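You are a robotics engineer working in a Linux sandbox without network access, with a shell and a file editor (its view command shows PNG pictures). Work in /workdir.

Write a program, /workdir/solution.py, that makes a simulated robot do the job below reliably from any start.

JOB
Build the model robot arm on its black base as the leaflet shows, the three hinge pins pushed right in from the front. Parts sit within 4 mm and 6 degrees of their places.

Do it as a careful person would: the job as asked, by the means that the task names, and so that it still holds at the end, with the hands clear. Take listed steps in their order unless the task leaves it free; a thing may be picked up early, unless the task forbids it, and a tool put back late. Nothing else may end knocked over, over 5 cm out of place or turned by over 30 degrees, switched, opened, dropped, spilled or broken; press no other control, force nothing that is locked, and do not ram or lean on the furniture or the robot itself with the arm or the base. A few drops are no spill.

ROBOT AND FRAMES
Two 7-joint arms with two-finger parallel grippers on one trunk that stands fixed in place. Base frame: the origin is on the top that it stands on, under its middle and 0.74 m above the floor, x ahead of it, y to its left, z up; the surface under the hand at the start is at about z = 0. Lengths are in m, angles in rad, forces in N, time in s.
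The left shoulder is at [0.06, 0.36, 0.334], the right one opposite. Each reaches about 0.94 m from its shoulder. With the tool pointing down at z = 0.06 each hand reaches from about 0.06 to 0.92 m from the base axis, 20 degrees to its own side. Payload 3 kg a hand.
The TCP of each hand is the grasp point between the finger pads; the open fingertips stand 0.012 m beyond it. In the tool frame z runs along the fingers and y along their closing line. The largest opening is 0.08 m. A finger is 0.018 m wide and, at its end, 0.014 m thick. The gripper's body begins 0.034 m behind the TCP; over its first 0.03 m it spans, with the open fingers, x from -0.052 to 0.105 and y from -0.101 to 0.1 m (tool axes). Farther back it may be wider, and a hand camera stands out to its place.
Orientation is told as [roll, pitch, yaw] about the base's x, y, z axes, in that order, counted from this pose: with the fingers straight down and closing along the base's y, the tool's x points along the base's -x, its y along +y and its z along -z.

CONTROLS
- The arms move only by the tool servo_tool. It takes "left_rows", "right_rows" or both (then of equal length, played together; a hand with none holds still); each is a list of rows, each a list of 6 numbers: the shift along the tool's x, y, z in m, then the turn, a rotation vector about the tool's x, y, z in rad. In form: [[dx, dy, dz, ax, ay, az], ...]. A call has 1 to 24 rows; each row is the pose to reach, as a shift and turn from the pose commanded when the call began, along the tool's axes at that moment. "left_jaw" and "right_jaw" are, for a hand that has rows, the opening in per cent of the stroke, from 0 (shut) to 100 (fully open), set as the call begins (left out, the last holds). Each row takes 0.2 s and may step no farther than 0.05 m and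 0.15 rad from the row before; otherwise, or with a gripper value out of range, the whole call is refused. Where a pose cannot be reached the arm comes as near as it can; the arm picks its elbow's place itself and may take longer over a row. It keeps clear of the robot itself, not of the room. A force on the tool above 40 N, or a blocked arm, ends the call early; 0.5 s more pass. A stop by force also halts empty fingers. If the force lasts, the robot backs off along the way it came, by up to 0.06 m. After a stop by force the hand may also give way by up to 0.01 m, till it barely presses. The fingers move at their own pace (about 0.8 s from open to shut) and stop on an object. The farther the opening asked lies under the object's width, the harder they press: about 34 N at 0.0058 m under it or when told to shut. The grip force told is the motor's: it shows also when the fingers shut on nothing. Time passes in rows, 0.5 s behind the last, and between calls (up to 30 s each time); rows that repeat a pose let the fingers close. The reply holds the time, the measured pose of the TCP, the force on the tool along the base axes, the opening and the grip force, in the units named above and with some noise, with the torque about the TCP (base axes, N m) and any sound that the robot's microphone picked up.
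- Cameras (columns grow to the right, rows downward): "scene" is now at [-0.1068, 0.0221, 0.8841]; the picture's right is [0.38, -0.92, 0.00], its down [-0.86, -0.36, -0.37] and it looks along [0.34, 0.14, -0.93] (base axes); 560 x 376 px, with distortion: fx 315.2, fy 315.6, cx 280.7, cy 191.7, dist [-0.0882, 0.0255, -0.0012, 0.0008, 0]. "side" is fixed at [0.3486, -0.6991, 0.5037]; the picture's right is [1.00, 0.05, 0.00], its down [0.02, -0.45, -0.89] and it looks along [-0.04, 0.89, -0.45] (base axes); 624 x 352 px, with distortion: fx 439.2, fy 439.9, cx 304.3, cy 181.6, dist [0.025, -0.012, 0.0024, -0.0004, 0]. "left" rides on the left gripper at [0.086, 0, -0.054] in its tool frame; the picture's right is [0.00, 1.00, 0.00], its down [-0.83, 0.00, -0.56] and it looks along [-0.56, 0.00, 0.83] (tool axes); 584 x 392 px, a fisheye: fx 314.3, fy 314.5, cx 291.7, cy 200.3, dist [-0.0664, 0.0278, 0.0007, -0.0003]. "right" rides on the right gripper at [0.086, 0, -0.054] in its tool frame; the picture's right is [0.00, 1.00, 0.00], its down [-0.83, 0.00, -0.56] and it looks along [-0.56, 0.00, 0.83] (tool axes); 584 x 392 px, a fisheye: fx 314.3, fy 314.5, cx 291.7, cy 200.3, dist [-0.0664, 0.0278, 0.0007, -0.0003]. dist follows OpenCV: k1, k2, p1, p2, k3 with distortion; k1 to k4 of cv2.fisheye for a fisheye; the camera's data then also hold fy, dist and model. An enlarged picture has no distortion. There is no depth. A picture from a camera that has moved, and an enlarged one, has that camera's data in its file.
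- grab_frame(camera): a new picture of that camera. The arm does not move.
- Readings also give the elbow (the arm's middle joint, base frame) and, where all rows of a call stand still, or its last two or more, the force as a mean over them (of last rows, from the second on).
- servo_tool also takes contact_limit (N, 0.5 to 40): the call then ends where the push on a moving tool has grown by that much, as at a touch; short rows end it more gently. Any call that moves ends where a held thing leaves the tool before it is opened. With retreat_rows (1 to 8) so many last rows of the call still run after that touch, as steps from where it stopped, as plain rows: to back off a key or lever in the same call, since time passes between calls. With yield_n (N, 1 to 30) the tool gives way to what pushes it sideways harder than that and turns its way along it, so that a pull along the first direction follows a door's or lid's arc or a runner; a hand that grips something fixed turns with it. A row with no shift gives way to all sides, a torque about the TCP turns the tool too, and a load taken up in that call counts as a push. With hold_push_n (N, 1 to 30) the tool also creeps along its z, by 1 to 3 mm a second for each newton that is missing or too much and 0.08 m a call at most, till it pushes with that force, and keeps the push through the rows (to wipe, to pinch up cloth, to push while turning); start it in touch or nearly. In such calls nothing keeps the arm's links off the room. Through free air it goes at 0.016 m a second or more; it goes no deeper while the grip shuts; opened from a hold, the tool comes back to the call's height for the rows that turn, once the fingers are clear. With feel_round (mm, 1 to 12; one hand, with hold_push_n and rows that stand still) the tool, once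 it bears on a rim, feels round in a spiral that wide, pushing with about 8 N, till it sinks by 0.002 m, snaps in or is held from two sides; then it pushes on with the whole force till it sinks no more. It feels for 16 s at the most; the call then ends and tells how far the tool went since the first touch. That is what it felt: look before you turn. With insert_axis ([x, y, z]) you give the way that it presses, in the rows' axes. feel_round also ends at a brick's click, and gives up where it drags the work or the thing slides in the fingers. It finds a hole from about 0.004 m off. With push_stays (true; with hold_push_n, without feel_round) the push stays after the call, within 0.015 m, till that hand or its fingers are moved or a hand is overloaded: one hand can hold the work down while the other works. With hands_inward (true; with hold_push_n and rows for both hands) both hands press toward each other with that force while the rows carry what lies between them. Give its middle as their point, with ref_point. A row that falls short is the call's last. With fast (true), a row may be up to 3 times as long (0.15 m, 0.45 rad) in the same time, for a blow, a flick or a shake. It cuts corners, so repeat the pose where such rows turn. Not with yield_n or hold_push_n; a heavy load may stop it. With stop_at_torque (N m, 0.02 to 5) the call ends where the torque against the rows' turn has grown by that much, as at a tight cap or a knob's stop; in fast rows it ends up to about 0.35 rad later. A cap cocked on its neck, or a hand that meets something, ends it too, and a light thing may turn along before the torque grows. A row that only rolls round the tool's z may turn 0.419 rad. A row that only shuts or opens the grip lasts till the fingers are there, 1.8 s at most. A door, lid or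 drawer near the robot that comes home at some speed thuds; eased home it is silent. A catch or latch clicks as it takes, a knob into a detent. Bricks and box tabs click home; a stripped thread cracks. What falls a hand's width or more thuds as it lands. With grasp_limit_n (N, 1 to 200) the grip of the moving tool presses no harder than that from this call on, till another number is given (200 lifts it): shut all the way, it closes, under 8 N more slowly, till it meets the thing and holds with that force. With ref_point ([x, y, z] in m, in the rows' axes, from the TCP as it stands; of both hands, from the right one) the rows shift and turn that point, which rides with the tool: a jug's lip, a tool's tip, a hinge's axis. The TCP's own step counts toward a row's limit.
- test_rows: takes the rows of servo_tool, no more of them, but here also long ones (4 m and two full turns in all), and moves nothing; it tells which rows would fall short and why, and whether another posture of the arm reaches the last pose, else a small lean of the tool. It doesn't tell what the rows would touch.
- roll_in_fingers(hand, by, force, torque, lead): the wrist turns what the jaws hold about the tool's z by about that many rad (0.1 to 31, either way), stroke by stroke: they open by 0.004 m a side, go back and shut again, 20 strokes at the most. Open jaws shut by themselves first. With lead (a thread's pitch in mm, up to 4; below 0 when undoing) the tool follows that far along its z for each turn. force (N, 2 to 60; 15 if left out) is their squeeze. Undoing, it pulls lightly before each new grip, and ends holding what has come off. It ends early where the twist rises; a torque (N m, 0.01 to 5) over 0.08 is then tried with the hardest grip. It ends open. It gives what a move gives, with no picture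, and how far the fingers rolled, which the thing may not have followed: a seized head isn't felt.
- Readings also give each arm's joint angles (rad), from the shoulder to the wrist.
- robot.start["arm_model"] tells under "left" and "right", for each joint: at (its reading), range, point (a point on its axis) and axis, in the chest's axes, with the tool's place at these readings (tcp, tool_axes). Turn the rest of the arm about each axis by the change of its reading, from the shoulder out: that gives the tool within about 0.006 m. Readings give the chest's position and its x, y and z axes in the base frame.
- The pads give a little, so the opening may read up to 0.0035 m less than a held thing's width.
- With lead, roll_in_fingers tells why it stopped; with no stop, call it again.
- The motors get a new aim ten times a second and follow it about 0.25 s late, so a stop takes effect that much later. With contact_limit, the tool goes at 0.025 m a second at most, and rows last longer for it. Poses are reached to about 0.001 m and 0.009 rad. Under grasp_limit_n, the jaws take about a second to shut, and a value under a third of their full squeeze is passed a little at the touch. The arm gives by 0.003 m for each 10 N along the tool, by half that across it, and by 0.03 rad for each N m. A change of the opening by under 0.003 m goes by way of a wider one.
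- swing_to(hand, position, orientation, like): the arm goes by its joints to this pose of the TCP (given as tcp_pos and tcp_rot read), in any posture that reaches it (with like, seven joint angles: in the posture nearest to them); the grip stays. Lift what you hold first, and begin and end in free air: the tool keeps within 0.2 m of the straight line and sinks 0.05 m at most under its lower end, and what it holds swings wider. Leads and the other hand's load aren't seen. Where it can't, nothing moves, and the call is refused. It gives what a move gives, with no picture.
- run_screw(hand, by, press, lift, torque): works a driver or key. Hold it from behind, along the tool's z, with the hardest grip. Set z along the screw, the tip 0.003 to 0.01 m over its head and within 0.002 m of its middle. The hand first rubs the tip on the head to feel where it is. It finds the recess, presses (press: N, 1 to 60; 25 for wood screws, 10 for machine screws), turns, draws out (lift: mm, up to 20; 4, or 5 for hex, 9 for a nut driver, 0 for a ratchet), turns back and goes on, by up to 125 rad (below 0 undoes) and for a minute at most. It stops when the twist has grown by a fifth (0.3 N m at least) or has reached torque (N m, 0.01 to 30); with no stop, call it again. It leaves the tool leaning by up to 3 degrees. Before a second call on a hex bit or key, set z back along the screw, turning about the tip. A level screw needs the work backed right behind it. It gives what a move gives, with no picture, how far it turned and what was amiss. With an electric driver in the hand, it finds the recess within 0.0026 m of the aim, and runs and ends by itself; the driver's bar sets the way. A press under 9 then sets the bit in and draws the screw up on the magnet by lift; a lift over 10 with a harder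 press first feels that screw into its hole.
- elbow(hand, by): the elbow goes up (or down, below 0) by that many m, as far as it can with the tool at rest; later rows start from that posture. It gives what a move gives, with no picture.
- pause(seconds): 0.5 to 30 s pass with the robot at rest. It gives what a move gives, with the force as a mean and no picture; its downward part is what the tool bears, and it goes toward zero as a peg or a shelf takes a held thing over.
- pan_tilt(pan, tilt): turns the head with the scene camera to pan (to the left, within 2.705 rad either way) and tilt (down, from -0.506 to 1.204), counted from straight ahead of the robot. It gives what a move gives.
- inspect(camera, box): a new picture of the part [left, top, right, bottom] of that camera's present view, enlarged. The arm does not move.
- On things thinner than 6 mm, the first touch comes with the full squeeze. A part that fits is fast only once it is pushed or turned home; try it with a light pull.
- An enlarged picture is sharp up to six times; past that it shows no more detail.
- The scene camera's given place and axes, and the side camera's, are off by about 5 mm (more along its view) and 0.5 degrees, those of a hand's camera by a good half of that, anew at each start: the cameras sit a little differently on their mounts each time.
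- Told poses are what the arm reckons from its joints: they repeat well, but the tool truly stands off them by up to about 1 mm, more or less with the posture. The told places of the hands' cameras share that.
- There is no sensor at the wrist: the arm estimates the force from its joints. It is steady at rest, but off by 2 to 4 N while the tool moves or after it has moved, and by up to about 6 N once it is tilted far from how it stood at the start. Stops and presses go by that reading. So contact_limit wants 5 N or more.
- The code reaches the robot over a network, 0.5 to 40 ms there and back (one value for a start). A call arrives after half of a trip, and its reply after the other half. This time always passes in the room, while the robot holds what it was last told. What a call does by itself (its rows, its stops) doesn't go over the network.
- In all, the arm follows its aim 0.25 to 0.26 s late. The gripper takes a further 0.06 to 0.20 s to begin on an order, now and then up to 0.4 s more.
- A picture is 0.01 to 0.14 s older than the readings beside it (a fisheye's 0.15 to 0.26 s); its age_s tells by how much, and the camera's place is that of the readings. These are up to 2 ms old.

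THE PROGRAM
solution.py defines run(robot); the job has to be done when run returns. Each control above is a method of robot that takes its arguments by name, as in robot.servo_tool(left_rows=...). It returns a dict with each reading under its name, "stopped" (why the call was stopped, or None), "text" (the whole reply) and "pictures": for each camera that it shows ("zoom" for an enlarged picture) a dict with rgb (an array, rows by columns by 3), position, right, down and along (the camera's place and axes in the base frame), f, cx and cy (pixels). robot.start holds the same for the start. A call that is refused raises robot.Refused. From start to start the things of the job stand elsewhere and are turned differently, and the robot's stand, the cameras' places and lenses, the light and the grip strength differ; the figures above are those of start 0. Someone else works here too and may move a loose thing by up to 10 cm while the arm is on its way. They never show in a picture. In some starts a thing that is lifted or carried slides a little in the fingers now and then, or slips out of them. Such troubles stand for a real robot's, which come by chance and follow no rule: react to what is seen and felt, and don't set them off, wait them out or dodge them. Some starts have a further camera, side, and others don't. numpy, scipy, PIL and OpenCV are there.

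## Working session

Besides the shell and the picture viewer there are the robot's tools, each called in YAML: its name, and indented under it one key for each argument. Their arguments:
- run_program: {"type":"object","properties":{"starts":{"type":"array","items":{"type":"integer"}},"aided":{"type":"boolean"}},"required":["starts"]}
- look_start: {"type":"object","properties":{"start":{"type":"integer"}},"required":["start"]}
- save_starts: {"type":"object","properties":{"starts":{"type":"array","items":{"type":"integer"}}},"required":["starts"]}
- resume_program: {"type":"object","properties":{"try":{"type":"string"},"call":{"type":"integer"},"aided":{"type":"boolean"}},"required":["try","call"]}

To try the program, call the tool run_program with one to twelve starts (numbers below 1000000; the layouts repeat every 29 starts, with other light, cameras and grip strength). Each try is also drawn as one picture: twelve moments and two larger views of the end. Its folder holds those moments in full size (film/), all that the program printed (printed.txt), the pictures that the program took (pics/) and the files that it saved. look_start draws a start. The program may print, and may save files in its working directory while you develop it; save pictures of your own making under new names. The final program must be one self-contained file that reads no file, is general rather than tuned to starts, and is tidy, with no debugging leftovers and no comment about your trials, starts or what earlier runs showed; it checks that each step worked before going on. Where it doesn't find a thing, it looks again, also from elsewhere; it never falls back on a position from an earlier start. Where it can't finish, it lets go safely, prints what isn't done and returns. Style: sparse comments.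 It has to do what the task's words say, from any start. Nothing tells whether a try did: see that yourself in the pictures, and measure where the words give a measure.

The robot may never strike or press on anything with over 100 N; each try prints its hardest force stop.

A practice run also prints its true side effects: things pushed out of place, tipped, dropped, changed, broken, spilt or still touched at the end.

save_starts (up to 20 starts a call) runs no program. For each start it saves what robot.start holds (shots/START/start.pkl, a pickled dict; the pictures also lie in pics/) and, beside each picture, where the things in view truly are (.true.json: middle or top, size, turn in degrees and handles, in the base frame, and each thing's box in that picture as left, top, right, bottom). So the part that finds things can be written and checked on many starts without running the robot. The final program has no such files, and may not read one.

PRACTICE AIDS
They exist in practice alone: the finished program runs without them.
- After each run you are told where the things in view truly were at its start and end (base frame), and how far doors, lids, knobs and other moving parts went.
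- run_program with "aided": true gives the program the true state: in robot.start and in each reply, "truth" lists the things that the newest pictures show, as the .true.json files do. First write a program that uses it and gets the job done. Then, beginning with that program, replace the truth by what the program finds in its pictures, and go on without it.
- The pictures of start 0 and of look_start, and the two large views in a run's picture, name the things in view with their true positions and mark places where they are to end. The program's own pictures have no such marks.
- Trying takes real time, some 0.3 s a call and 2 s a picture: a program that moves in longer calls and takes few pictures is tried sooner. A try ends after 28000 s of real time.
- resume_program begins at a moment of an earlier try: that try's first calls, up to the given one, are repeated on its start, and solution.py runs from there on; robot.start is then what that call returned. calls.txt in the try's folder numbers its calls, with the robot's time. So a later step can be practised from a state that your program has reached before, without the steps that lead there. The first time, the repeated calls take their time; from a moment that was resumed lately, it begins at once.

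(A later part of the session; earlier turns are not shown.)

run_program:
  starts: [54,57,49,59,63,40]
  aided: true

```text
start 54: the program ran to its end; ended at 1102 s after 807 calls; force stops 0; side effects: none; picture: runs/038_start54/film.png
truly, at the start (base frame, m): model base middle [0.332, 0.169, 0.032], turned 130.0 degrees; dial ring middle [0.182, 0.059, 0.005], turned 93.0 degrees; turret middle [0.241, 0.445, 0.035], turned 58.0 degrees; lower arm middle [0.345, 0.348, 0.01], turned -94.0 degrees; elbow housing middle [0.187, 0.332, 0.045], turned 80.0 degrees; forearm middle [0.169, 0.196, 0.016], turned -44.0 degrees; wrist housing middle [0.138, -0.183, 0.018], turned -163.0 degrees; hinge pin middle [0.327, -0.055, 0.014], turned -90.0 degrees; hinge pin middle [0.327, -0.105, 0.014], turned -90.0 degrees; hinge pin middle [0.327, -0.155, 0.014], turned -90.0 degrees; axis motor middle [0.334, 0.039, 0.02], turned 169.0 degrees; axis motor middle [0.023, -0.189, 0.02], turned 10.0 degrees; axis motor middle [0.349, -0.255, 0.02], turned -42.0 degrees; tool flange middle [0.25, -0.099, 0.018], turned -43.0 degrees; stylus middle [0.42, -0.232, 0.046], turned -87.0 degrees; leaflet middle [0.601, 0.04, 0.133], turned -79.0 degrees
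truly, at the end (base frame, m): model base middle [0.332, 0.169, 0.032], turned 130.0 degrees; dial ring middle [0.328, 0.174, 0.041], turned 41.0 degrees; turret middle [0.328, 0.173, 0.081], turned -50.0 degrees; lower arm middle [0.328, 0.174, 0.127], turned 131.0 degrees; elbow housing middle [0.342, 0.157, 0.186], turned 131.0 degrees; forearm middle [0.295, 0.21, 0.198], turned 132.0 degrees; wrist housing middle [0.258, 0.253, 0.195], turned 132.0 degrees; hinge pin middle [0.332, 0.177, 0.095], turned 130.0 degrees; hinge pin middle [0.275, 0.241, 0.196], turned 132.0 degrees; hinge pin middle [0.332, 0.177, 0.158], turned 130.0 degrees; axis motor middle [0.362, 0.134, 0.028], turned -99.0 degrees; axis motor middle [0.326, 0.176, 0.24], turned -155.0 degrees; axis motor middle [0.361, 0.135, 0.208], turned 51.0 degrees; tool flange middle [0.245, 0.266, 0.205], turned 67.0 degrees; stylus middle [0.246, 0.266, 0.199], turned -122.0 degrees
Setback: dropped on purpose

start 57: the program ran to its end; ended at 1642 s after 1760 calls; force stops 0; side effects: none; picture: runs/038_start57/film.png
truly, at the start (base frame, m): model base middle [0.315, 0.106, 0.032], turned -90.0 degrees; dial ring middle [0.387, 0.405, 0.005], turned -99.0 degrees; turret middle [0.196, 0.247, 0.035], turned 91.0 degrees; lower arm middle [0.338, 0.281, 0.01], turned -85.0 degrees; elbow housing middle [0.129, 0.037, 0.045], turned -87.0 degrees; forearm middle [0.1, -0.076, 0.016], turned 166.0 degrees; wrist housing middle [0.229, -0.177, 0.018], turned -124.0 degrees; hinge pin middle [0.315, -0.125, 0.014], turned -91.0 degrees; hinge pin middle [0.314, -0.176, 0.014], turned -91.0 degrees; hinge pin middle [0.313, -0.225, 0.014], turned -91.0 degrees;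 axis motor middle [0.404, 0.193, 0.02], turned -126.0 degrees; axis motor middle [0.263, 0.211, 0.02], turned 51.0 degrees; axis motor middle [0.273, -0.034, 0.02], turned 76.0 degrees; tool flange middle [0.437, 0.003, 0.018], turned 145.0 degrees; stylus middle [0.391, -0.323, 0.046], turned -92.0 degrees; leaflet middle [0.622, 0.193, 0.133], turned -102.0 degrees
truly, at the end (base frame, m): model base middle [0.315, 0.106, 0.032], turned -90.0 degrees; dial ring middle [0.315, 0.1, 0.041], turned 1.0 degrees; turret middle [0.315, 0.1, 0.081], turned 90.0 degrees; lower arm middle [0.315, 0.099, 0.127], turned 90.0 degrees; elbow housing middle [0.315, 0.121, 0.186], turned -90.0 degrees; forearm middle [0.316, 0.05, 0.198], turned -89.0 degrees; wrist housing middle [0.317, -0.007, 0.194], turned -89.0 degrees; hinge pin middle [0.312, 0.013, 0.195], turned -89.0 degrees; hinge pin middle [0.31, 0.1, 0.096], turned -89.0 degrees; hinge pin middle [0.31, 0.099, 0.158], turned 90.0 degrees; axis motor middle [0.315, 0.15, 0.208], turned 102.0 degrees; axis motor middle [0.316, 0.097, 0.241], turned -117.0 degrees; axis motor middle [0.315, 0.152, 0.028], turned 138.0 degrees; tool flange middle [0.31, -0.026, 0.22], turned 74.0 degrees; stylus middle [0.391, -0.323, 0.046], turned -92.0 degrees
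Setback: the axis motor is not where it should be
Setback: dropped on purpose
Setback: the right arm was stopped: stopped (right hand): the held thing left the tool; the commanded pose is now the measured one
Setback: no way to fit the tool flange
Setback: no way to fit the tool flange
Setback: no way to fit the tool flange
Setback: no way to fit the tool flange
Setback: no way to fit the tool flange
Setback: no way to fit the tool flange
Setback: no way to fit the tool flange
Setback: no way to fit the tool flange
Setback: no way to fit the tool flange
Setback: no way to fit the tool flange
Not done: tool flange
Not done: stylus

start 49: the program ran to its end; ended at 1581 s after 1307 calls; force stops 0; side effects: none; picture: runs/038_start49/film.png
truly, at the start (base frame, m): model base middle [0.302, 0.118, 0.032], turned -79.0 degrees; dial ring middle [0.432, 0.399, 0.005], turned -164.0 degrees; turret middle [0.2, 0.302, 0.035], turned 174.0 degrees; lower arm middle [0.345, 0.263, 0.01], turned -126.0 degrees; elbow housing middle [0.136, 0.127, 0.045], turned 37.0 degrees; forearm middle [0.315, -0.029, 0.016], turned -83.0 degrees; wrist housing middle [0.065, -0.189, 0.018], turned -18.0 degrees; hinge pin middle [0.311, -0.142, 0.014], turned -92.0 degrees; hinge pin middle [0.31, -0.192, 0.014], turned -92.0 degrees; hinge pin middle [0.308, -0.242, 0.014], turned -92.0 degrees; axis motor middle [0.443, 0.078, 0.02], turned 28.0 degrees; axis motor middle [0.147, -0.025, 0.02], turned -131.0 degrees; axis motor middle [0.403, -0.39, 0.02], turned 170.0 degrees; tool flange middle [0.195, -0.259, 0.018], turned 114.0 degrees; stylus middle [0.425, -0.298, 0.046], turned -95.0 degrees; leaflet middle [0.639, 0.137, 0.133], turned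 -85.0 degrees
truly, at the end (base frame, m): model base middle [0.302, 0.118, 0.032], turned -79.0 degrees; dial ring middle [0.304, 0.112, 0.041], turned -79.0 degrees; turret middle [0.304, 0.112, 0.081], turned -79.0 degrees; lower arm middle [0.304, 0.111, 0.127], turned 101.0 degrees; elbow housing middle [0.3, 0.133, 0.186], turned -79.0 degrees; forearm middle [0.313, 0.063, 0.198], turned -79.0 degrees; wrist housing middle [0.323, 0.007, 0.194], turned -79.0 degrees; hinge pin middle [0.299, 0.11, 0.158], turned -79.0 degrees; hinge pin middle [0.299, 0.111, 0.096], turned -78.0 degrees; hinge pin middle [0.315, 0.026, 0.195], turned -79.0 degrees; axis motor middle [0.295, 0.161, 0.208], turned -47.0 degrees; axis motor middle [0.294, 0.163, 0.028], turned -43.0 degrees; axis motor middle [0.304, 0.108, 0.241], turned 105.0 degrees; tool flange middle [0.327, -0.011, 0.204], turned -54.0 degrees; stylus middle [0.327, -0.01, 0.198], turned -140.0 degrees
Setback: the dial ring is not where it should be
Setback: the dial ring is not where it should be
Setback: the turret does not go in
Setback: the right hand did not get through: stopped in row 8 (right hand): the held thing left the tool; the commanded pose is now the measured one
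Setback: dropped on purpose

start 59: the program ran to its end; ended at 1102 s after 829 calls; force stops 0; side effects: none; picture: runs/038_start59/film.png
truly, at the start (base frame, m): model base middle [0.326, -0.006, 0.032], turned -173.0 degrees; dial ring middle [0.301, 0.305, 0.005], turned -148.0 degrees; turret middle [0.165, 0.175, 0.035], turned -134.0 degrees; lower arm middle [0.366, 0.145, 0.01], turned -57.0 degrees; elbow housing middle [0.407, 0.265, 0.045], turned 140.0 degrees; forearm middle [0.158, 0.042, 0.016], turned 73.0 degrees; wrist housing middle [0.22, -0.312, 0.018], turned -133.0 degrees; hinge pin middle [0.298, -0.141, 0.014], turned -86.0 degrees; hinge pin middle [0.302, -0.192, 0.014], turned -85.0 degrees; hinge pin middle [0.305, -0.241, 0.014], turned -86.0 degrees; axis motor middle [0.268, 0.104, 0.02], turned 132.0 degrees; axis motor middle [0.493, -0.428, 0.02], turned -30.0 degrees; axis motor middle [0.256, -0.406, 0.02], turned -72.0 degrees; tool flange middle [0.401, -0.116, 0.018], turned 141.0 degrees; stylus middle [0.425, -0.423, 0.046], turned -82.0 degrees; leaflet middle [0.605, -0.114, 0.133], turned -101.0 degrees
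truly, at the end (base frame, m): model base middle [0.326, -0.006, 0.032], turned -173.0 degrees; dial ring middle [0.32, -0.006, 0.041], turned 97.0 degrees; turret middle [0.32, -0.007, 0.081], turned 7.0 degrees; lower arm middle [0.32, -0.006, 0.127], turned -173.0 degrees; elbow housing middle [0.343, -0.004, 0.185], turned -173.0 degrees; forearm middle [0.158, 0.042, 0.016], turned 73.0 degrees; wrist housing middle [0.22, -0.312, 0.018], turned -133.0 degrees; hinge pin middle [0.319, -0.001, 0.095], turned -173.0 degrees; hinge pin middle [0.302, -0.191, 0.014], turned -86.0 degrees; hinge pin middle [0.319, -0.001, 0.157], turned -173.0 degrees; axis motor middle [0.268, 0.104, 0.02], turned 132.0 degrees; axis motor middle [0.541, -0.333, 0.014], turned 40.0 degrees; axis motor middle [0.256, -0.406, 0.02], turned -72.0 degrees; tool flange middle [0.401, -0.116, 0.018], turned 141.0 degrees; stylus middle [0.42, -0.423, 0.046], turned -84.0 degrees
Setback: the dial ring is not where it should be
Setback: the dial ring is not where it should be
Setback: the dial ring is not where it should be
Setback: dropped on purpose
Setback: no way to fit the base motor
Setback: no way to fit the base motor
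Setback: no way to fit the base motor
Setback: no way to fit the base motor
Setback: no way to fit the base motor
Setback: no way to fit the base motor
Setback: no way to fit the base motor
Setback: no way to fit the base motor
Setback: no way to fit the base motor
Setback: no way to fit the base motor
Setback: no way to fit the base motor
Not done: base motor
Not done: shelf motor
Not done: top motor
Not done: forearm
Not done: wrist housing
Not done: wrist pin
Not done: tool flange
Not done: stylus

start 63: the program ran to its end; ended at 1653 s after 1296 calls; force stops 0; side effects: none; picture: runs/038_start63/film.png
truly, at the start (base frame, m): model base middle [0.354, 0.21, 0.032], turned -19.0 degrees; dial ring middle [0.289, 0.491, 0.005], turned -42.0 degrees; turret middle [0.216, 0.388, 0.035], turned 97.0 degrees; lower arm middle [0.34, 0.336, 0.01], turned -97.0 degrees; elbow housing middle [0.38, 0.464, 0.045], turned -97.0 degrees; forearm middle [0.1, 0.1, 0.016], turned -139.0 degrees; wrist housing middle [0.119, -0.19, 0.018], turned -83.0 degrees; hinge pin middle [0.293, 0.085, 0.014], turned -72.0 degrees; hinge pin middle [0.309, 0.037, 0.014], turned -72.0 degrees; hinge pin middle [0.325, -0.01, 0.014], turned -72.0 degrees; axis motor middle [0.41, 0.096, 0.02], turned 45.0 degrees; axis motor middle [0.517, -0.107, 0.02], turned -18.0 degrees; axis motor middle [0.516, -0.159, 0.02], turned 118.0 degrees; tool flange middle [0.225, 0.07, 0.018], turned 42.0 degrees; stylus middle [0.409, -0.218, 0.046], turned -88.0 degrees; parts rack middle [0.405, -0.096, 0.018], turned -88.0 degrees
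truly, at the end (base frame, m): model base middle [0.354, 0.21, 0.032], turned -19.0 degrees; dial ring middle [0.36, 0.208, 0.041], turned -19.0 degrees; turret middle [0.36, 0.208, 0.081], turned -18.0 degrees; lower arm middle [0.361, 0.208, 0.127], turned 163.0 degrees; elbow housing middle [0.34, 0.215, 0.186], turned -17.0 degrees; forearm middle [0.413, 0.193, 0.197], turned -16.0 degrees; wrist housing middle [0.468, 0.178, 0.193], turned -16.0 degrees; hinge pin middle [0.358, 0.204, 0.096], turned -19.0 degrees; hinge pin middle [0.447, 0.178, 0.194], turned -15.0 degrees; hinge pin middle [0.359, 0.204, 0.158], turned -17.0 degrees; axis motor middle [0.364, 0.208, 0.241], turned 77.0 degrees; axis motor middle [0.311, 0.225, 0.028], turned -142.0 degrees; axis motor middle [0.312, 0.224, 0.208], turned -32.0 degrees; tool flange middle [0.486, 0.173, 0.203], turned 149.0 degrees; stylus middle [0.485, 0.173, 0.196], turned -96.0 degrees
Setback: dropped on purpose
Setback: dropped on purpose
Not done: forearm

start 40: the program ran to its end; ended at 1483 s after 1206 calls; force stops 0; side effects: none; picture: runs/038_start40/film.png
truly, at the start (base frame, m): model base middle [0.334, 0.09, 0.032], turned -81.0 degrees; dial ring middle [0.181, 0.269, 0.005], turned 176.0 degrees; turret middle [0.132, 0.086, 0.035], turned -70.0 degrees; lower arm middle [0.375, 0.222, 0.01], turned -87.0 degrees; elbow housing middle [0.325, 0.386, 0.045], turned -49.0 degrees; forearm middle [0.24, -0.185, 0.016], turned -96.0 degrees; wrist housing middle [0.172, -0.15, 0.018], turned -89.0 degrees; hinge pin middle [0.322, -0.024, 0.014], turned -88.0 degrees; hinge pin middle [0.323, -0.074, 0.014], turned -88.0 degrees; hinge pin middle [0.325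, -0.123, 0.014], turned -88.0 degrees; axis motor middle [0.18, -0.326, 0.02], turned 120.0 degrees; axis motor middle [0.467, -0.137, 0.02], turned 65.0 degrees; axis motor middle [0.431, 0.06, 0.02], turned 24.0 degrees; tool flange middle [0.521, -0.192, 0.018], turned -55.0 degrees; stylus middle [0.399, -0.272, 0.046], turned -91.0 degrees; leaflet middle [0.647, 0.14, 0.133], turned -87.0 degrees
truly, at the end (base frame, m): model base middle [0.334, 0.09, 0.032], turned -81.0 degrees; dial ring middle [0.335, 0.083, 0.041], turned 9.0 degrees; turret middle [0.335, 0.084, 0.081], turned 98.0 degrees; lower arm middle [0.335, 0.083, 0.127], turned 98.0 degrees; elbow housing middle [0.332, 0.105, 0.186], turned -82.0 degrees; forearm middle [0.343, 0.035, 0.198], turned -81.0 degrees; wrist housing middle [0.351, -0.021, 0.194], turned -81.0 degrees; hinge pin middle [0.33, 0.082, 0.158], turned -82.0 degrees; hinge pin middle [0.343, -0.002, 0.195], turned -81.0 degrees; hinge pin middle [0.33, 0.083, 0.096], turned -81.0 degrees; axis motor middle [0.336, 0.08, 0.24], turned 34.0 degrees; axis motor middle [0.328, 0.135, 0.028], turned 90.0 degrees; axis motor middle [0.328, 0.133, 0.208], turned -96.0 degrees; tool flange middle [0.354, -0.039, 0.205], turned -165.0 degrees; stylus middle [0.354, -0.039, 0.198], turned -112.0 degrees
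Setback: the dial ring is not where it should be
Setback: the dial ring is not where it should be
Setback: the left arm was stopped: stopped (left hand): the arm was blocked (arm near the robot's body); the commanded pose is now the measured one
Setback: dropped on purpose
Setback: the tool flange is not where it should be
```

```bash
cd /workdir; for s in 54 57 49 59 63 40; do echo "=== $s"; grep -E "INJECT|MISHAP|TICKS|STEP.*aside|SHOVE|UNFIT|END" runs/038_start$s/log.txt | cut -c1-170 | head -40; done
```

```text
=== 54
 48/3.3 STEP dial ring | wrist housing left aside [-0.33 -0.1  -0.94] [ 0.17 -0.3  -0.94] skew 0.000 [ 0.54 -0.32  0.02]
 50/4.5   TICKS 0.069 lie False
 51/4.5   TICKS 0.072 lie False
109/21.7 INJECT drop tool flange [ 0.25 -0.1   0.12]
109/21.7 MISHAP dropped on purpose
174/27.9 END rss 463 began 08:32
=== 57
 30/2.8 STEP dial ring | forearm left aside [-0.63  0.15 -0.76] [-0.   -0.64 -0.77] skew 0.000 [ 0.54 -0.34  0.02]
 32/3.7   TICKS 0.064 lie False
 32/3.7   TICKS 0.065 lie False
 64/11.1 MISHAP the axis motor is not where it should be
120/23.7 INJECT drop tool flange [0.44 0.   0.12]
120/23.8 MISHAP dropped on purpose
137/27.2 MISHAP the right arm was stopped: stopped (right hand): the held thing left the tool; the commanded pose is now the measured one
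153/29.8 MISHAP no way to fit the tool flange
167/32.2 MISHAP no way to fit the tool flange
186/34.9 MISHAP no way to fit the tool flange
202/37.4 MISHAP no way to fit the tool flange
221/39.6 MISHAP no way to fit the tool flange
238/41.9 MISHAP no way to fit the tool flange
255/43.9 MISHAP no way to fit the tool flange
271/46.2 MISHAP no way to fit the tool flange
288/48.3 MISHAP no way to fit the tool flange
307/50.5 MISHAP no way to fit the tool flange
307/50.7 END rss 456 began 08:32
=== 49
 47/3.4 STEP dial ring | wrist housing left aside [-0.05 -0.16 -0.99] [ 0.   -0.17 -0.98] skew 0.000 [ 0.58 -0.22  0.02]
 49/4.3   TICKS 0.079 lie True
 51/4.3 STEP dial ring | dial ring left aside [-0.17  0.3  -0.94] [ 0.99 -0.09 -0.06] skew 0.000 [0.46 0.48 0.06]
 52/4.5   TICKS 0.058 lie True
 52/4.6   TICKS 0.052 lie True
 53/4.9 MISHAP the dial ring is not where it should be
 58/5.4   TICKS 0.001 lie False
 60/5.5 STEP dial ring | dial ring left aside [-0.13  0.32 -0.94] [ 0.99 -0.09 -0.06] skew 0.000 [0.46 0.48 0.06]
 60/5.7   TICKS 0.000 lie False
 60/5.7   TICKS 0.000 lie False
 61/6.1 MISHAP the dial ring is not where it should be
 65/6.5   TICKS 0.066 lie False
 66/6.6   TICKS 0.061 lie False
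 77/10.8 MISHAP the turret does not go in
122/22.9 MISHAP the right hand did not get through: stopped in row 8 (right hand): the held thing left the tool; the commanded pose is now the measured one
146/30.8 INJECT drop tool flange [ 0.22 -0.23  0.15]
146/30.9 MISHAP dropped on purpose
285/46.7 END rss 468 began 08:32
=== 59
 34/2.9   TICKS 0.063 lie True
 38/3.0 STEP dial ring | dial ring left aside [ 0.34  0.37 -0.87] [-0.9  -0.37 -0.23] skew 0.000 [0.48 0.38 0.06]
 39/3.3   TICKS 0.052 lie True
 39/3.3   TICKS 0.040 lie True
 40/3.8 MISHAP the dial ring is not where it should be
 44/4.2   TICKS 0.001 lie False
 47/4.3 STEP dial ring | dial ring left aside [-0.37  0.34 -0.87] [-0.9  -0.37 -0.23] skew 0.000 [0.48 0.38 0.06]
 47/4.4   TICKS 0.000 lie False
 48/4.5   TICKS 0.000 lie False
 48/4.9 MISHAP the dial ring is not where it should be
 52/5.3   TICKS 0.070 lie False
 53/5.3 MISHAP the dial ring is not where it should be
 57/5.8   TICKS 0.073 lie False
 57/5.8   TICKS 0.069 lie False
101/16.1 INJECT drop axis motor [ 0.48 -0.42  0.13]
101/16.1 MISHAP dropped on purpose
161/19.2 MISHAP no way to fit the base motor
197/20.4 MISHAP no way to fit the base motor
234/21.6 MISHAP no way to fit the base motor
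272/22.8 MISHAP no way to fit the base motor
315/24.2 MISHAP no way to fit the base motor
362/25.7 MISHAP no way to fit the base motor
410/27.2 MISHAP no way to fit the base motor
443/28.5 MISHAP no way to fit the base motor
478/29.7 MISHAP no way to fit the base motor
513/30.8 MISHAP no way to fit the base motor
546/31.9 MISHAP no way to fit the base motor
546/32.2 END rss 476 began 08:32
=== 63
 35/3.1   TICKS 0.067 lie False
 35/3.2   TICKS 0.066 lie False
 78/11.7 INJECT drop axis motor [ 0.5  -0.16  0.12]
 78/11.7 MISHAP dropped on purpose
 85/12.2 STEP base motor | axis motor left aside [-0.23 -0.35 -0.91] [-0.88  0.23 -0.42] skew 0.000 [ 0.18 -0.04  0.02]
 87/12.9 STEP base motor | axis motor right aside [ 0.  0. -1.] [ 0. -0. -1.] skew 0.000 [ 0.52 -0.28  0.01]
218/43.9 INJECT drop tool flange [0.22 0.07 0.12]
218/43.9 MISHAP dropped on purpose
292/50.6 END rss 475 began 08:32
=== 40
 46/4.4   TICKS 0.060 lie True
 48/4.4 STEP dial ring | dial ring right aside [-0.5   0.03 -0.87] [ 0.49  0.84 -0.24] skew 0.000 [ 0.58 -0.3   0.06]
 48/4.5   TICKS 0.052 lie True
 48/4.6   TICKS 0.042 lie True
 49/5.0 MISHAP the dial ring is not where it should be
 53/5.4   TICKS 0.002 lie False
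 56/5.4 STEP dial ring | dial ring right aside [ 0.14  0.31 -0.94] [-0.5  -0.86 -0.07] skew 0.000 [ 0.5  -0.36  0.06]
 56/5.6   TICKS 0.001 lie False
 56/5.6   TICKS 0.000 lie False
 57/6.0 MISHAP the dial ring is not where it should be
 61/6.3   TICKS 0.066 lie False
 61/6.4   TICKS 0.067 lie False
102/15.5 MISHAP the left arm was stopped: stopped (left hand): the arm was blocked (arm near the robot's body); the commanded pose is now the measured one
150/26.6 INJECT drop tool flange [ 0.5  -0.18  0.17]
150/26.6 MISHAP dropped on purpose
162/29.5 MISHAP the tool flange is not where it should be
228/39.0 END rss 488 began 08:32
```

```bash
cd /workdir && cat src/i_planner.py
```

```text
# ---------------------------------------------------------------- what to do next

DETOUR, EASY_FIT, HARD_FIT = 1.5, 3.0, 4.8
SITES = sorted(((0.3 + abs(angle) / 360 + shift / 200, angle * DEG, shift * MM * rz(way * np.pi / 4) @ EX)
                for angle in (0, -28, 28, -55, 55, -90, 90, -135, 135) for shift in (0, 45, 90)
                for way in range(8 if shift else 1)), key=lambda site: site[0])[1:]
FOOTPRINT = box((-81, 69), 59, (11, 12)).skin(10 * MM)
ASLANT = {RING: (pose(ry(74 * DEG)), 34 * MM), TURRET: (pose(rx(110 * DEG)), 8 * MM)} | {
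    kind: (pose(ry(110 * DEG)), 8 * MM) for kind in (MOTOR, FLANGE, PIN)}
DOT = Kind("spot to press", Shape([lathe([(1, 0), (1, 1)])]))
POKES = [Grip(pose(FINGERS_DOWN @ ry(-tilt * DEG)) @ at(-9 * np.sign(tilt), 0, -12), 0.0) for tilt in range(-90, 91, 10)]


class Planner(Bench):
    """Chooses hands and grips and, where no grip serves both ends, a place to set a part down and grip it anew."""

    def __init__(self, robot):
        super().__init__(robot)
        self.shy, self.siting, self.put_off = SHY, [], set()
        self.slides = self.refusals = 0

    def fitted(self, step):
        return next((p for p in self.parts if p.step is step), None)

    def undone(self):
        return [step for step in LEAFLET if not self.fitted(step)]

    def loose(self, kind):
        return [p for p in self.parts if p.kind is kind and not p.step]

    def host(self, step, parts=None):
        return next(p for p in parts or self.parts if p.kind is step.host and (p.step or p.kind is BASE))

    def goal(self, step, parts=None):
        return self.host(step, parts).T @ step.place

    def way(self, step, parts=None):
        return self.host(step, parts).T[:3, :3] @ step.way

    def supposing(self, **changes):
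        trial = copy.copy(self)
        vars(trial).update(changes)
        return trial

    def ahead(self, due):
        """The parts as they will stand when a step is due."""
        parts, n = self.standing(), LEAFLET.index(due)
        for step in LEAFLET[:n]:
            if not self.fitted(step):
                parts.append(Part(step.kind, self.goal(step, parts), step))
        return [p for p in parts if p.step or p.kind not in PARTS
                or any(p.kind is step.kind and p.due in (step, None) for step in LEAFLET[n:])]

    def spaces(self, parts, without):
        obstacles = Obstacles(self.table, placed([p for p in parts if p is not without]))
        return [Space(hand, obstacles, self.other(hand).column, self.shy) for hand in self.hands]

    def beginnings(self, part, parts, askew=False):
        """How a leg can begin: an arm's space, the visit that takes the part unless it is held, and the grips."""
        spaces = self.spaces(parts, part)
        return ([(space, (), [space.arm.grip]) for space in spaces if space.arm.held is part]
                or [(space, (Visit(space, part, part.outward, True, askew=askew),), None) for space in spaces])

    def holds_on(self, part, parts):
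        """Those beginnings by which a part can be had at all, if need be gripped askew."""
        return [way for way in self.beginnings(part, parts, True) if not way[1] or cheapest([(0, [way[1]])], 11)[1]]

    def fitting(self, space, step, parts, grips=None):
        outward = -self.way(step, parts) * (step.depth + 6 * MM)
        return Visit(space, Part(step.kind, self.goal(step, parts), step), outward, False, grips)

    def floor_room(self, places, part):
        """How far it is from these places on the table to anything but the part."""
        things = Obstacles(None, placed(self.standing(part))).room(places * [1, 1, 0] + 8 * MM * EZ, ample=0.2)
        return np.minimum(things, self.table.floor(places))

    def spots(self, part):
        """Free places on the table that are handy for one arm or the other, with their costs."""
        cells = Table.CELLS[::5, ::5].reshape(-1, 3)
        room = self.floor_room(cells, part) - part.kind.shape.radius
        away = norm(cells - self.base.middle, axis=1)
        costs = 2 * shortfall(room, 80 * MM) + 6 * shortfall(away, 0.3) + 20 * shortfall(0.5, away)
        costs[(room < 10 * MM) | (cells[:, 0] < 0.12)] = np.inf
        spots = []
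        for hand in self.hands * 2:
            handy = costs + ((norm((cells - hand.shoulder)[:, :2], axis=1) - 0.42) / 0.25) ** 2
            k = handy.argmin()
            if handy[k] < np.inf:
                spots.append((0.3 * costs[k], cells[k]))
                costs[norm(cells - cells[k], axis=1) < 0.1] = np.inf
        return spots

    def restings(self, part):
        """Poses in which the part can be left on the table or in an empty slot, with their costs."""
        kind = part.kind
        slots = [Part(kind, holder.T @ T @ at(z=2)) for holder in self.parts for k, T in holder.kind.slots if k is kind is PIN]
        out = [(0, slot) for slot in slots if all(norm(p.middle - slot.middle) > 30 * MM for p in self.loose(kind))]
        for cost, spot in self.spots(part):
            for stance, T in enumerate(kind.stances):
                poses = headings(kind, stance) if apply(T, kind.shape.corners)[:, 2].min() < MM else []
                out += [(cost + (stance > 0), Part(kind, shifted(T, spot - apply(T, kind.shape.middle) * [1, 1, 0])))
                        for T in poses[::1 + len(poses) // 13]]
            if kind in ASLANT and part.T[2, 2] < -0.7:  # an upturned part is let go aslant, so that it topples over
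                T, height = ASLANT[kind]
                lift = height - apply(T, kind.shape.corners)[:, 2].min()
                out += [(cost + 2, Part(kind, shifted(S @ T, spot + lift * EZ))) for S in spins(12)]
        return out

    def hangings(self, hand):
        """Poses, with their costs, in which a part that sits oddly in the fingers can be let go just above the table."""
        kind, out, spots = hand.held.kind, [], self.spots(hand.held)
        for tilt in np.arange(-45, 46, 15) * DEG:
            tool = pose(FINGERS_DOWN @ ry(tilt))
            T = tool @ inv(hand.grip.T)
            low = min(apply(T, kind.shape.corners)[:, 2].min(), apply(tool, hand_skin(hand.width))[:, 2].min() - 5 * MM)
            out += [(cost + 200 * (apply(T, kind.shape.middle)[2] - low), Part(kind, shifted(S @ T, spot - low * EZ)))
                    for cost, spot in spots for S in spins(8)]
        return out

    def direct(self, step, candidates, limit):
        parts = self.ahead(step)
        return cheapest([(0, [take + (self.fitting(space, step, parts, grips),)])
                         for part in candidates for space, take, grips in self.beginnings(part, parts)], limit)

    def detour(self, step, candidates, limit):
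        """Sets a part down now where it can be gripped well when the step is due."""
        parts, options = self.ahead(step), []
        for part in candidates:
            beginnings = self.holds_on(part, self.standing())
            fits = [self.fitting(space, step, parts) for space in self.spaces(parts, part)]
            for cost, resting in self.restings(part):
                firsts = [take + (Visit(space, resting, DOWN_TO_TABLE, False, grips),) for space, take, grips in beginnings]
                seconds = [(Visit(put.space, resting, UP, True), put) for put in fits]
                options += [(cost + DETOUR * (1 + part.moves), legs) for legs in itertools.product(firsts, seconds)]
        return cheapest(options, limit)

    def chain(self, step, candidates, limit=14):
        """The cost and the transfers of the best way to fit one of the candidates."""
        direct = self.direct(step, candidates, min(limit, 9))
        if direct[0] < EASY_FIT:
            return direct
        return min(direct, self.detour(step, candidates, min(direct[0], limit)), key=lambda found: found[0])

    def move_to(self, part, restings):
        beginnings = self.holds_on(part, self.standing())
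        return cheapest([(cost, [take + (Visit(space, resting, DOWN_TO_TABLE, False, grips),)])
                         for cost, resting in restings for space, take, grips in beginnings], 14)[1]

    def aside(self, part):
        """Transfers that bring a part to a free place, if possible to one that suits its step."""
        steps = [step for step in self.undone() if step.kind is part.kind and part.due in (step, None)]
        return steps and self.detour(steps[-1], [part], 14)[1] or self.move_to(part, self.restings(part))

    def righting(self, candidates):
        """Transfers that lay a fallen part down anew, as one new grip may not be enough to right it."""
        for part in candidates:
            if part.T[2, :3] @ part.kind.stances[0][2, :3] < 0.97 and part.moves < 3:
                return self.move_to(part, [(cost + 5 * (p.T[2, 2] < -0.7), p) for cost, p in self.restings(part)])
        return None

    def cornered(self, step):
        return [part for part in self.loose(step.kind) if not self.holds_on(part, self.standing())]

    def remoteness(self, part):
        """For each cell of the table, how far it is round the obstacles to where a hand has room to take the part."""
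        cells, obstacles = Table.CELLS, Obstacles(self.table, placed(self.standing(part)))
        low = self.floor_room(cells.reshape(-1, 3), part).reshape(cells.shape[:2])
        high = np.min([obstacles.room(cells + z * EZ, ample=0.12) for z in (0.12, 0.2)], 0)
        away = np.min([norm((cells - hand.shoulder)[..., :2], axis=2) for hand in self.hands], 0)
        reached, far = (low > 45 * MM) & (high > 0.11) & (abs(away - 0.45) < 0.2) & (cells[..., 0] > 0.17), 0
        for _ in range(100):
            far = far + Table.CELL * ~reached
            reached = (cv2.dilate(reached.astype(np.uint8), disc(1)) > 0) & (low > 12 * MM)
        return far

    def shoving(self, candidates):
        """A stroke for closed fingers that pushes a part out of a corner, toward where it can be gripped."""
        options = []
        for part in candidates:
            spaces, far = self.spaces(self.standing(), part), self.remoteness(part)
            points = apply(part.T, part.kind.shape.points[::10])
            for way, length in itertools.product(rz(np.arange(16) * np.pi / 8) @ EX, (25 * MM, 50 * MM, 80 * MM)):
                room = [self.floor_room(points + shift * way, part).min() for shift in np.arange(0, length + MM, 12.5 * MM)]
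                cost = far[Table.index(*(part.middle + length * way)[:2])] - far[Table.index(*part.middle[:2])]
                cost = cost / (25 * MM) + 0.2 / MM * max(min(room[0], 4 * MM) - min(room), 0)
                end = part.middle + (length + ((points - part.middle) @ way).min()) * way
                for extra, z in ((0, 5 * MM), (0.5, part.middle[2] + 4 * MM)) if min(room) > -8 * MM else ():
                    spot = Part(DOT, at_height(pose(p=end), z))
                    options += [(cost + extra, [(Visit(space, spot, -(length + 20 * MM) * way, False, POKES[4:-4]),)])
                                for space in spaces]
        return cheapest(options, 14)[1]

    def riddance(self, hand):
        """Transfers that put down what a hand holds, in one way or another."""
        return self.aside(hand.held) or self.move_to(hand.held, self.hangings(hand))

    def clearing(self, step, candidates):
        """Transfers that take a loose part out of the way of a step."""
        marks = np.array([self.goal(step, self.ahead(step))[:3, 3]] + [p.middle for p in candidates])
        away = {p: norm(marks - p.middle, axis=1).min() for p in self.standing(*candidates)}
        near = sorted((p for p in away if p.kind in PARTS and not p.step and away[p] < 0.2), key=away.get)

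        def works_without(parts):
            return self.supposing(parts=[p for p in self.parts if p not in parts]).chain(step, candidates)[1]

        if near and works_without(near):
            n = next(n for n in range(len(near)) if works_without(near[:n + 1]))
            return next(filter(None, map(self.aside, near[n::-1])), None)
        return None

    def trouble(self, T, steps, limit):
        """How hard the steps are with the base at T and no other loose part about; the hardest goes to the front."""
        total = 0.0
        for step in list(steps):
            trial = self.supposing(parts=[Part(BASE, T)] + [p for p in self.parts if p.kind in (RACK, PIN_REST, step.kind)])
            cost = trial.chain(step, trial.loose(step.kind), HARD_FIT + min(limit - total, 5))[0]
            total += np.clip(cost - HARD_FIT, 0, 5)
            if cost > HARD_FIT:
                steps.insert(0, steps.pop(steps.index(step)))
            if total >= limit:
                break
        return total

    def sliding(self, T):
        """The loose parts in the way of the base's slide to T, and the transfers for the slide without them."""
        base = self.base
        swept = carried(np.array(through([base.T, T], 10 * MM)), FOOTPRINT)
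        near = [p for p in self.standing(base) if Obstacles(None, placed([p])).room(swept).min() < 6 * MM]
        room = self.table.room(*swept.reshape(-1, 3).T).reshape(len(swept), -1).min(1)
        if room.min() < min(room[0], 6 * MM) or any(p.kind not in PARTS for p in near):
            return near, None
        return near, cheapest([(0, [(Slide(space, base, T),)]) for space in self.spaces(self.standing(*near), base)], 5)[1]

    def best_site(self):
        """The base's pose, or another one if a step would be too hard with it as it stands."""
        takeable = [part.kind for part in self.parts if part.kind in PARTS and self.holds_on(part, [])]
        best, steps = self.base.T, [step for step in LEAFLET if step.kind in takeable]
        least = self.trouble(best, steps, np.inf)
        note("  trouble", least, steps[0].title)  # dev
        for cost, angle, shift in SITES:
            T = pose(rz(angle) @ self.base.T[:3, :3], self.base.T[:3, 3] + shift)
            near, transfers = self.sliding(T) if cost + 0.5 < least else ([], None)
            if transfers and (cost := cost + 0.5 * len(near)) < least:
                cost += self.trouble(T, steps, least - cost)
                if cost < least and all(map(self.aside, near)):
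                    note("  site", cost, angle / DEG, shift, [p.kind.name for p in near])  # dev
                    least, best = cost, T
        return best

    def resite(self):
        """The next transfers that bring the base to its site, if it is not there."""
        if all(apart(self.base.T, T, 12, 4) for T in self.siting):
            self.siting = [self.base.T, self.best_site()]
        if not apart(self.base.T, self.siting[1], 12, 4):
            return None
        near, transfers = self.sliding(self.siting[1])
        return self.aside(near[0]) if near else transfers

    def prepare(self, step):
        """The transfers that lead to a step, if need be with less room to the robot's own body; marks its part."""
        loose = self.loose(step.kind)
        candidates = [p for p in loose if p.due is step] or [p for p in loose if not p.due] or loose
        for trial in (self.supposing(shy=shy) for shy in (SHY, 4 * MM, -4 * MM, -10 * MM) if candidates):
            cost, transfers = trial.chain(step, candidates)
            note("  plan", step.title, trial.shy / MM, cost, len(transfers or ()))  # dev
            if transfers:
                transfers[0].part.due = step
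            elif step is not self.undone()[0] and trial.supposing(parts=self.ahead(step)).chain(step, candidates)[1]:
                break
            if transfers := transfers or trial.righting(candidates) or trial.clearing(step, candidates):
                return transfers
        self.put_off.add(step)
        return None

    def plan(self):
        """The next transfers; what has to be moved for any step is moved while the model is still low."""
        step, *later = self.undone()
        for hand in self.hands:
            if hand.held:
                return hand.held.kind is step.kind and self.chain(step, [hand.held])[1] or self.riddance(hand)
        if step is LEAFLET[0] and self.slides < 4 and (transfers := self.resite()):
            return transfers
        if self.refusals > 1 and (transfers := self.shoving(self.cornered(step))):
            self.refusals = 0
            return transfers
        for ahead in [step, *later]:
            if ahead not in self.put_off and not any(p.due is ahead for p in self.parts):
                transfers = self.prepare(ahead)
                if transfers and not transfers[0].goal.step:
                    return transfers
        return self.prepare(step) or self.shoving(self.cornered(step) or self.loose(step.kind))
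```

```bash
cd /workdir && grep -v "kept" runs/038_start57/log.txt | awk '/INJECT drop tool/{f=1} f' | head -40 | cut -c1-260
```

```text
120/23.7 INJECT drop tool flange [0.44 0.   0.12]
120/23.7 play right 1 {'right_jaw': 53.125} err [-0.55 -0.14 -0.29 -2.31 -0.02  0.3 ] F [-1.15 -1.56 -0.95] M [0.05, -0.21, 0.03] w 0.043  
120/23.8 play right 1 {'right_jaw': 0.0} err [-0.55 -0.24 -0.39 -2.31 -0.02  0.3 ] F [-1.13 -1.57 -0.69] M [0.1, -0.17, 0.02] w 0.000  
120/23.8 MISHAP dropped on purpose
120/23.8 play left 1 {'left_jaw': 100.0} err [ 0.35 -0.5  -0.06  1.91 -1.7   0.  ] F [ 0.51 -0.76 -0.31] M [0.16, -0.17, -0.17] w 0.080  
120/23.8 play right 1 {'right_jaw': 60.0} err [-0.45 -0.24 -0.39 -4.14  0.78  0.3 ] F [-1.17 -1.64 -0.31] M [0.09, -0.17, 0.04] w 0.048  
120/23.9 swing left t 956.200 dq [ 0.02 -0.   -0.02  0.01 -0.   -0.01  0.  ] err [-0.16  0.4  -0.96 -0.01 -3.41 -4.  ] 
120/23.9 swing right t 957.600 dq [-0.  0.  0.  0. -0. -0.  0.] err [ 0.03 -0.22  0.05  0.33 -4.23 -3.04] 
120/23.9 swing right t 959.700 dq [ 0.01 -0.   -0.01  0.    0.    0.    0.  ] err [ 0.11  0.4  -0.35 -3.74 -0.9  -1.89] 
120/24.0 swing right t 962.600 dq [-0.    0.    0.   -0.    0.    0.01  0.  ] err [-0.16  0.    0.24  0.    5.59  0.  ] 
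124/24.3   holder parts rack 0.920 [-0.   -0.01  0.01 -0.03  0.06  0.14]
125/24.3   holder pin rest 0.925 [ 0.08 -0.35  0.05  0.52  0.24  4.08]
125/24.3    still base 250 362 0.965 0.941
125/24.3    still stylus 77 110 0.856 0.802
126/24.4 swing left t 971.500 dq [ 0. -0. -0.  0.  0. -0. -0.] err [-0.03 -0.1  -0.23 -5.57 -5.83 -2.73] 
127/24.7 swing right t 975.600 dq [ 0.03  0.01 -0.02 -0.   -0.01 -0.    0.01] err [ 0.3  -0.45  0.07 -2.    2.3  -2.04] 
127/24.9    still stylus 79 106 0.796 0.751
127/25.0 swing right t 979.300 dq [-0.  0.  0. -0.  0. -0. -0.] err [ 1.14 -0.8  -0.17  3.   -0.41  1.01] 
127/25.0 swing left t 981.100 dq [-0.08 -0.    0.09  0.   -0.01 -0.    0.  ] err [-0.38 -0.75 -0.62  0.63 -2.41 -5.66] 
128/25.2    still base 219 383 0.547 0.542
128/25.2   gone base
129/25.3 swing left t 985.900 dq [ 0.01  0.   -0.01 -0.   -0.   -0.    0.  ] err [-0.58 -0.37  0.07  0.23  0.3  -2.19] 
129/25.6    still base 210 248 0.952 0.925
130/25.6 swing left t 989.100 dq [-0.  0.  0. -0.  0.  0. -0.] err [ 0.34 -0.43 -0.56  0.26  2.54 -4.  ] 
130/25.6 swing right t 991.200 dq [-0.04 -0.    0.04  0.   -0.   -0.    0.01] err [ 0.03  0.08  0.21  0.11 -2.17 -3.01] 
130/25.8    still stylus 39 44 0.759 0.260
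131/25.9 swing left t 995.500 dq [ 0.04  0.   -0.03 -0.01 -0.01  0.01  0.01] err [0.55 0.35 0.16 0.49 4.18 3.78] 
131/25.9 swing left t 997.700 dq [ 0.04 -0.   -0.02 -0.   -0.01  0.    0.01] err [ 1.07 -0.72 -0.41 -0.69  0.76 -0.84] 
131/26.0 swing left t 999.200 dq [-0.03  0.01  0.02  0.    0.01 -0.01 -0.01] err [ 0.24 -0.63 -0.02  0.15 -2.63  0.68] 
132/26.2 swing right t 1004.000 dq [-0.    0.01  0.   -0.    0.    0.    0.  ] err [ 0.04 -0.47 -0.22  2.67  0.62 -4.51] 
132/26.6    still stylus 62 92 0.819 0.579
136/26.7   found tool flange right 0 0.704 [0.43 0.   0.02] 11.939
136/26.7 survey 3 8 lacking []
136/26.7   plan tool flange 12.000 0.737 1
136/26.7   plan tool flange 12.000 0.737 1
136/26.7 STEP tool flange | tool flange right fit [-0. -0. -1.] [ 0.    0.04 -1.  ] skew 0.000 [ 0.32 -0.02  0.21]
136/26.7 play right 1 {'right_jaw': 60.0} err [ 0.34 -0.57 -0.32  1.93  2.06 -3.32] F [ 1.42 -0.53 -0.43] M [0.03, 0.01, -0.11] w 0.048  
136/26.8 swing right t 1013.100 dq [ 0.01  0.   -0.01 -0.    0.    0.   -0.  ] err [ 0.3   0.71 -0.15  3.4   1.75  6.81] 
136/26.8 swing right t 1015.200 dq [ 0.  0. -0. -0.  0.  0. -0.] err [ 0.52  0.02 -0.12  1.17  2.48  0.4 ] 
136/26.8 swing right t 1016.500 dq [-0.    0.01  0.    0.   -0.01  0.01  0.  ] err [ 0.6  -0.48  0.06 -1.61 -3.05  0.64] 
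```

```bash
cd /workdir && grep -v "kept" runs/038_start59/log.txt | awk '/INJECT drop axis/{f=1} f' | head -24 | cut -c1-260
```

```text
101/16.1 INJECT drop axis motor [ 0.48 -0.42  0.13]
101/16.1 play right 1 {'right_jaw': 51.125} err [ 0.2   0.32 -0.15 -2.64 -0.01 -1.47] F [-0.88 -2.17  2.5 ] M [0.12, -0.26, 0.06] w 0.041  ['heard: thud']
101/16.1 play right 1 {'right_jaw': 0.0} err [ 0.2   0.32 -0.15 -2.64 -0.01 -1.47] F [-0.98 -2.57  3.1 ] M [0.17, -0.27, 0.04] w 0.000  
101/16.1 MISHAP dropped on purpose
101/16.1 play left 1 {'left_jaw': 100.0} err [-0.27 -0.19  0.14 -0.31  1.56 -3.  ] F [ 0.46  0.22 -0.41] M [-0.18, 0.01, -0.07] w 0.080  
101/16.2 play right 1 {'right_jaw': 57.49999999999999} err [ 0.2   0.32 -0.25 -2.64 -0.01 -1.47] F [-1.11 -2.5   2.35] M [0.14, -0.28, 0.03] w 0.046  
101/16.2 swing left t 663.900 dq [ 0.  0.  0. -0. -0.  0.  0.] err [ 0.04 -0.4   0.34  2.    1.59 -2.  ] 
101/16.2 swing right t 666.400 dq [-0.05 -0.    0.05  0.   -0.    0.   -0.  ] err [ 0.05 -0.23 -0.23 -2.93 -1.1   0.22] 
101/16.2 swing right t 668.900 dq [-0.01 -0.    0.    0.    0.   -0.    0.  ] err [-0.46  0.2  -0.16 -0.   -0.41 -2.  ] 
104/16.5   holder parts rack 0.871 [ -2.2    0.42  -0.05   1.48   0.3  -14.22]
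104/16.5   holder pin rest 0.837 [-0.03  0.72 -0.03  1.26 -0.08 -0.27]
105/16.5    still base 235 354 0.970 0.945
105/16.5    still forearm 214 214 0.913 0.888
105/16.5    still wrist housing 198 198 0.986 0.955
105/16.5    still stylus 77 110 0.699 0.666
105/16.5    still hinge pin 89 92 0.806 0.764
105/16.5    still axis motor 101 105 0.839 0.798
105/16.5    still axis motor 115 114 0.890 0.848
105/16.5    still tool flange 146 147 0.817 0.760
105/16.5 swing left t 676.000 dq [ 0.  0.  0. -0. -0.  0. -0.] err [ 0.67 -0.2  -0.13 -2.38  0.16 -3.16] 
105/16.8 swing right t 679.200 dq [ 0.03  0.   -0.03  0.   -0.01 -0.01  0.01] err [-0.5  -0.35 -0.03 -2.73 -4.02  3.04] 
105/17.0    still base 203 313 0.848 0.826
105/17.0    still forearm 229 230 0.815 0.797
106/17.0    still wrist housing 204 205 0.759 0.742
```

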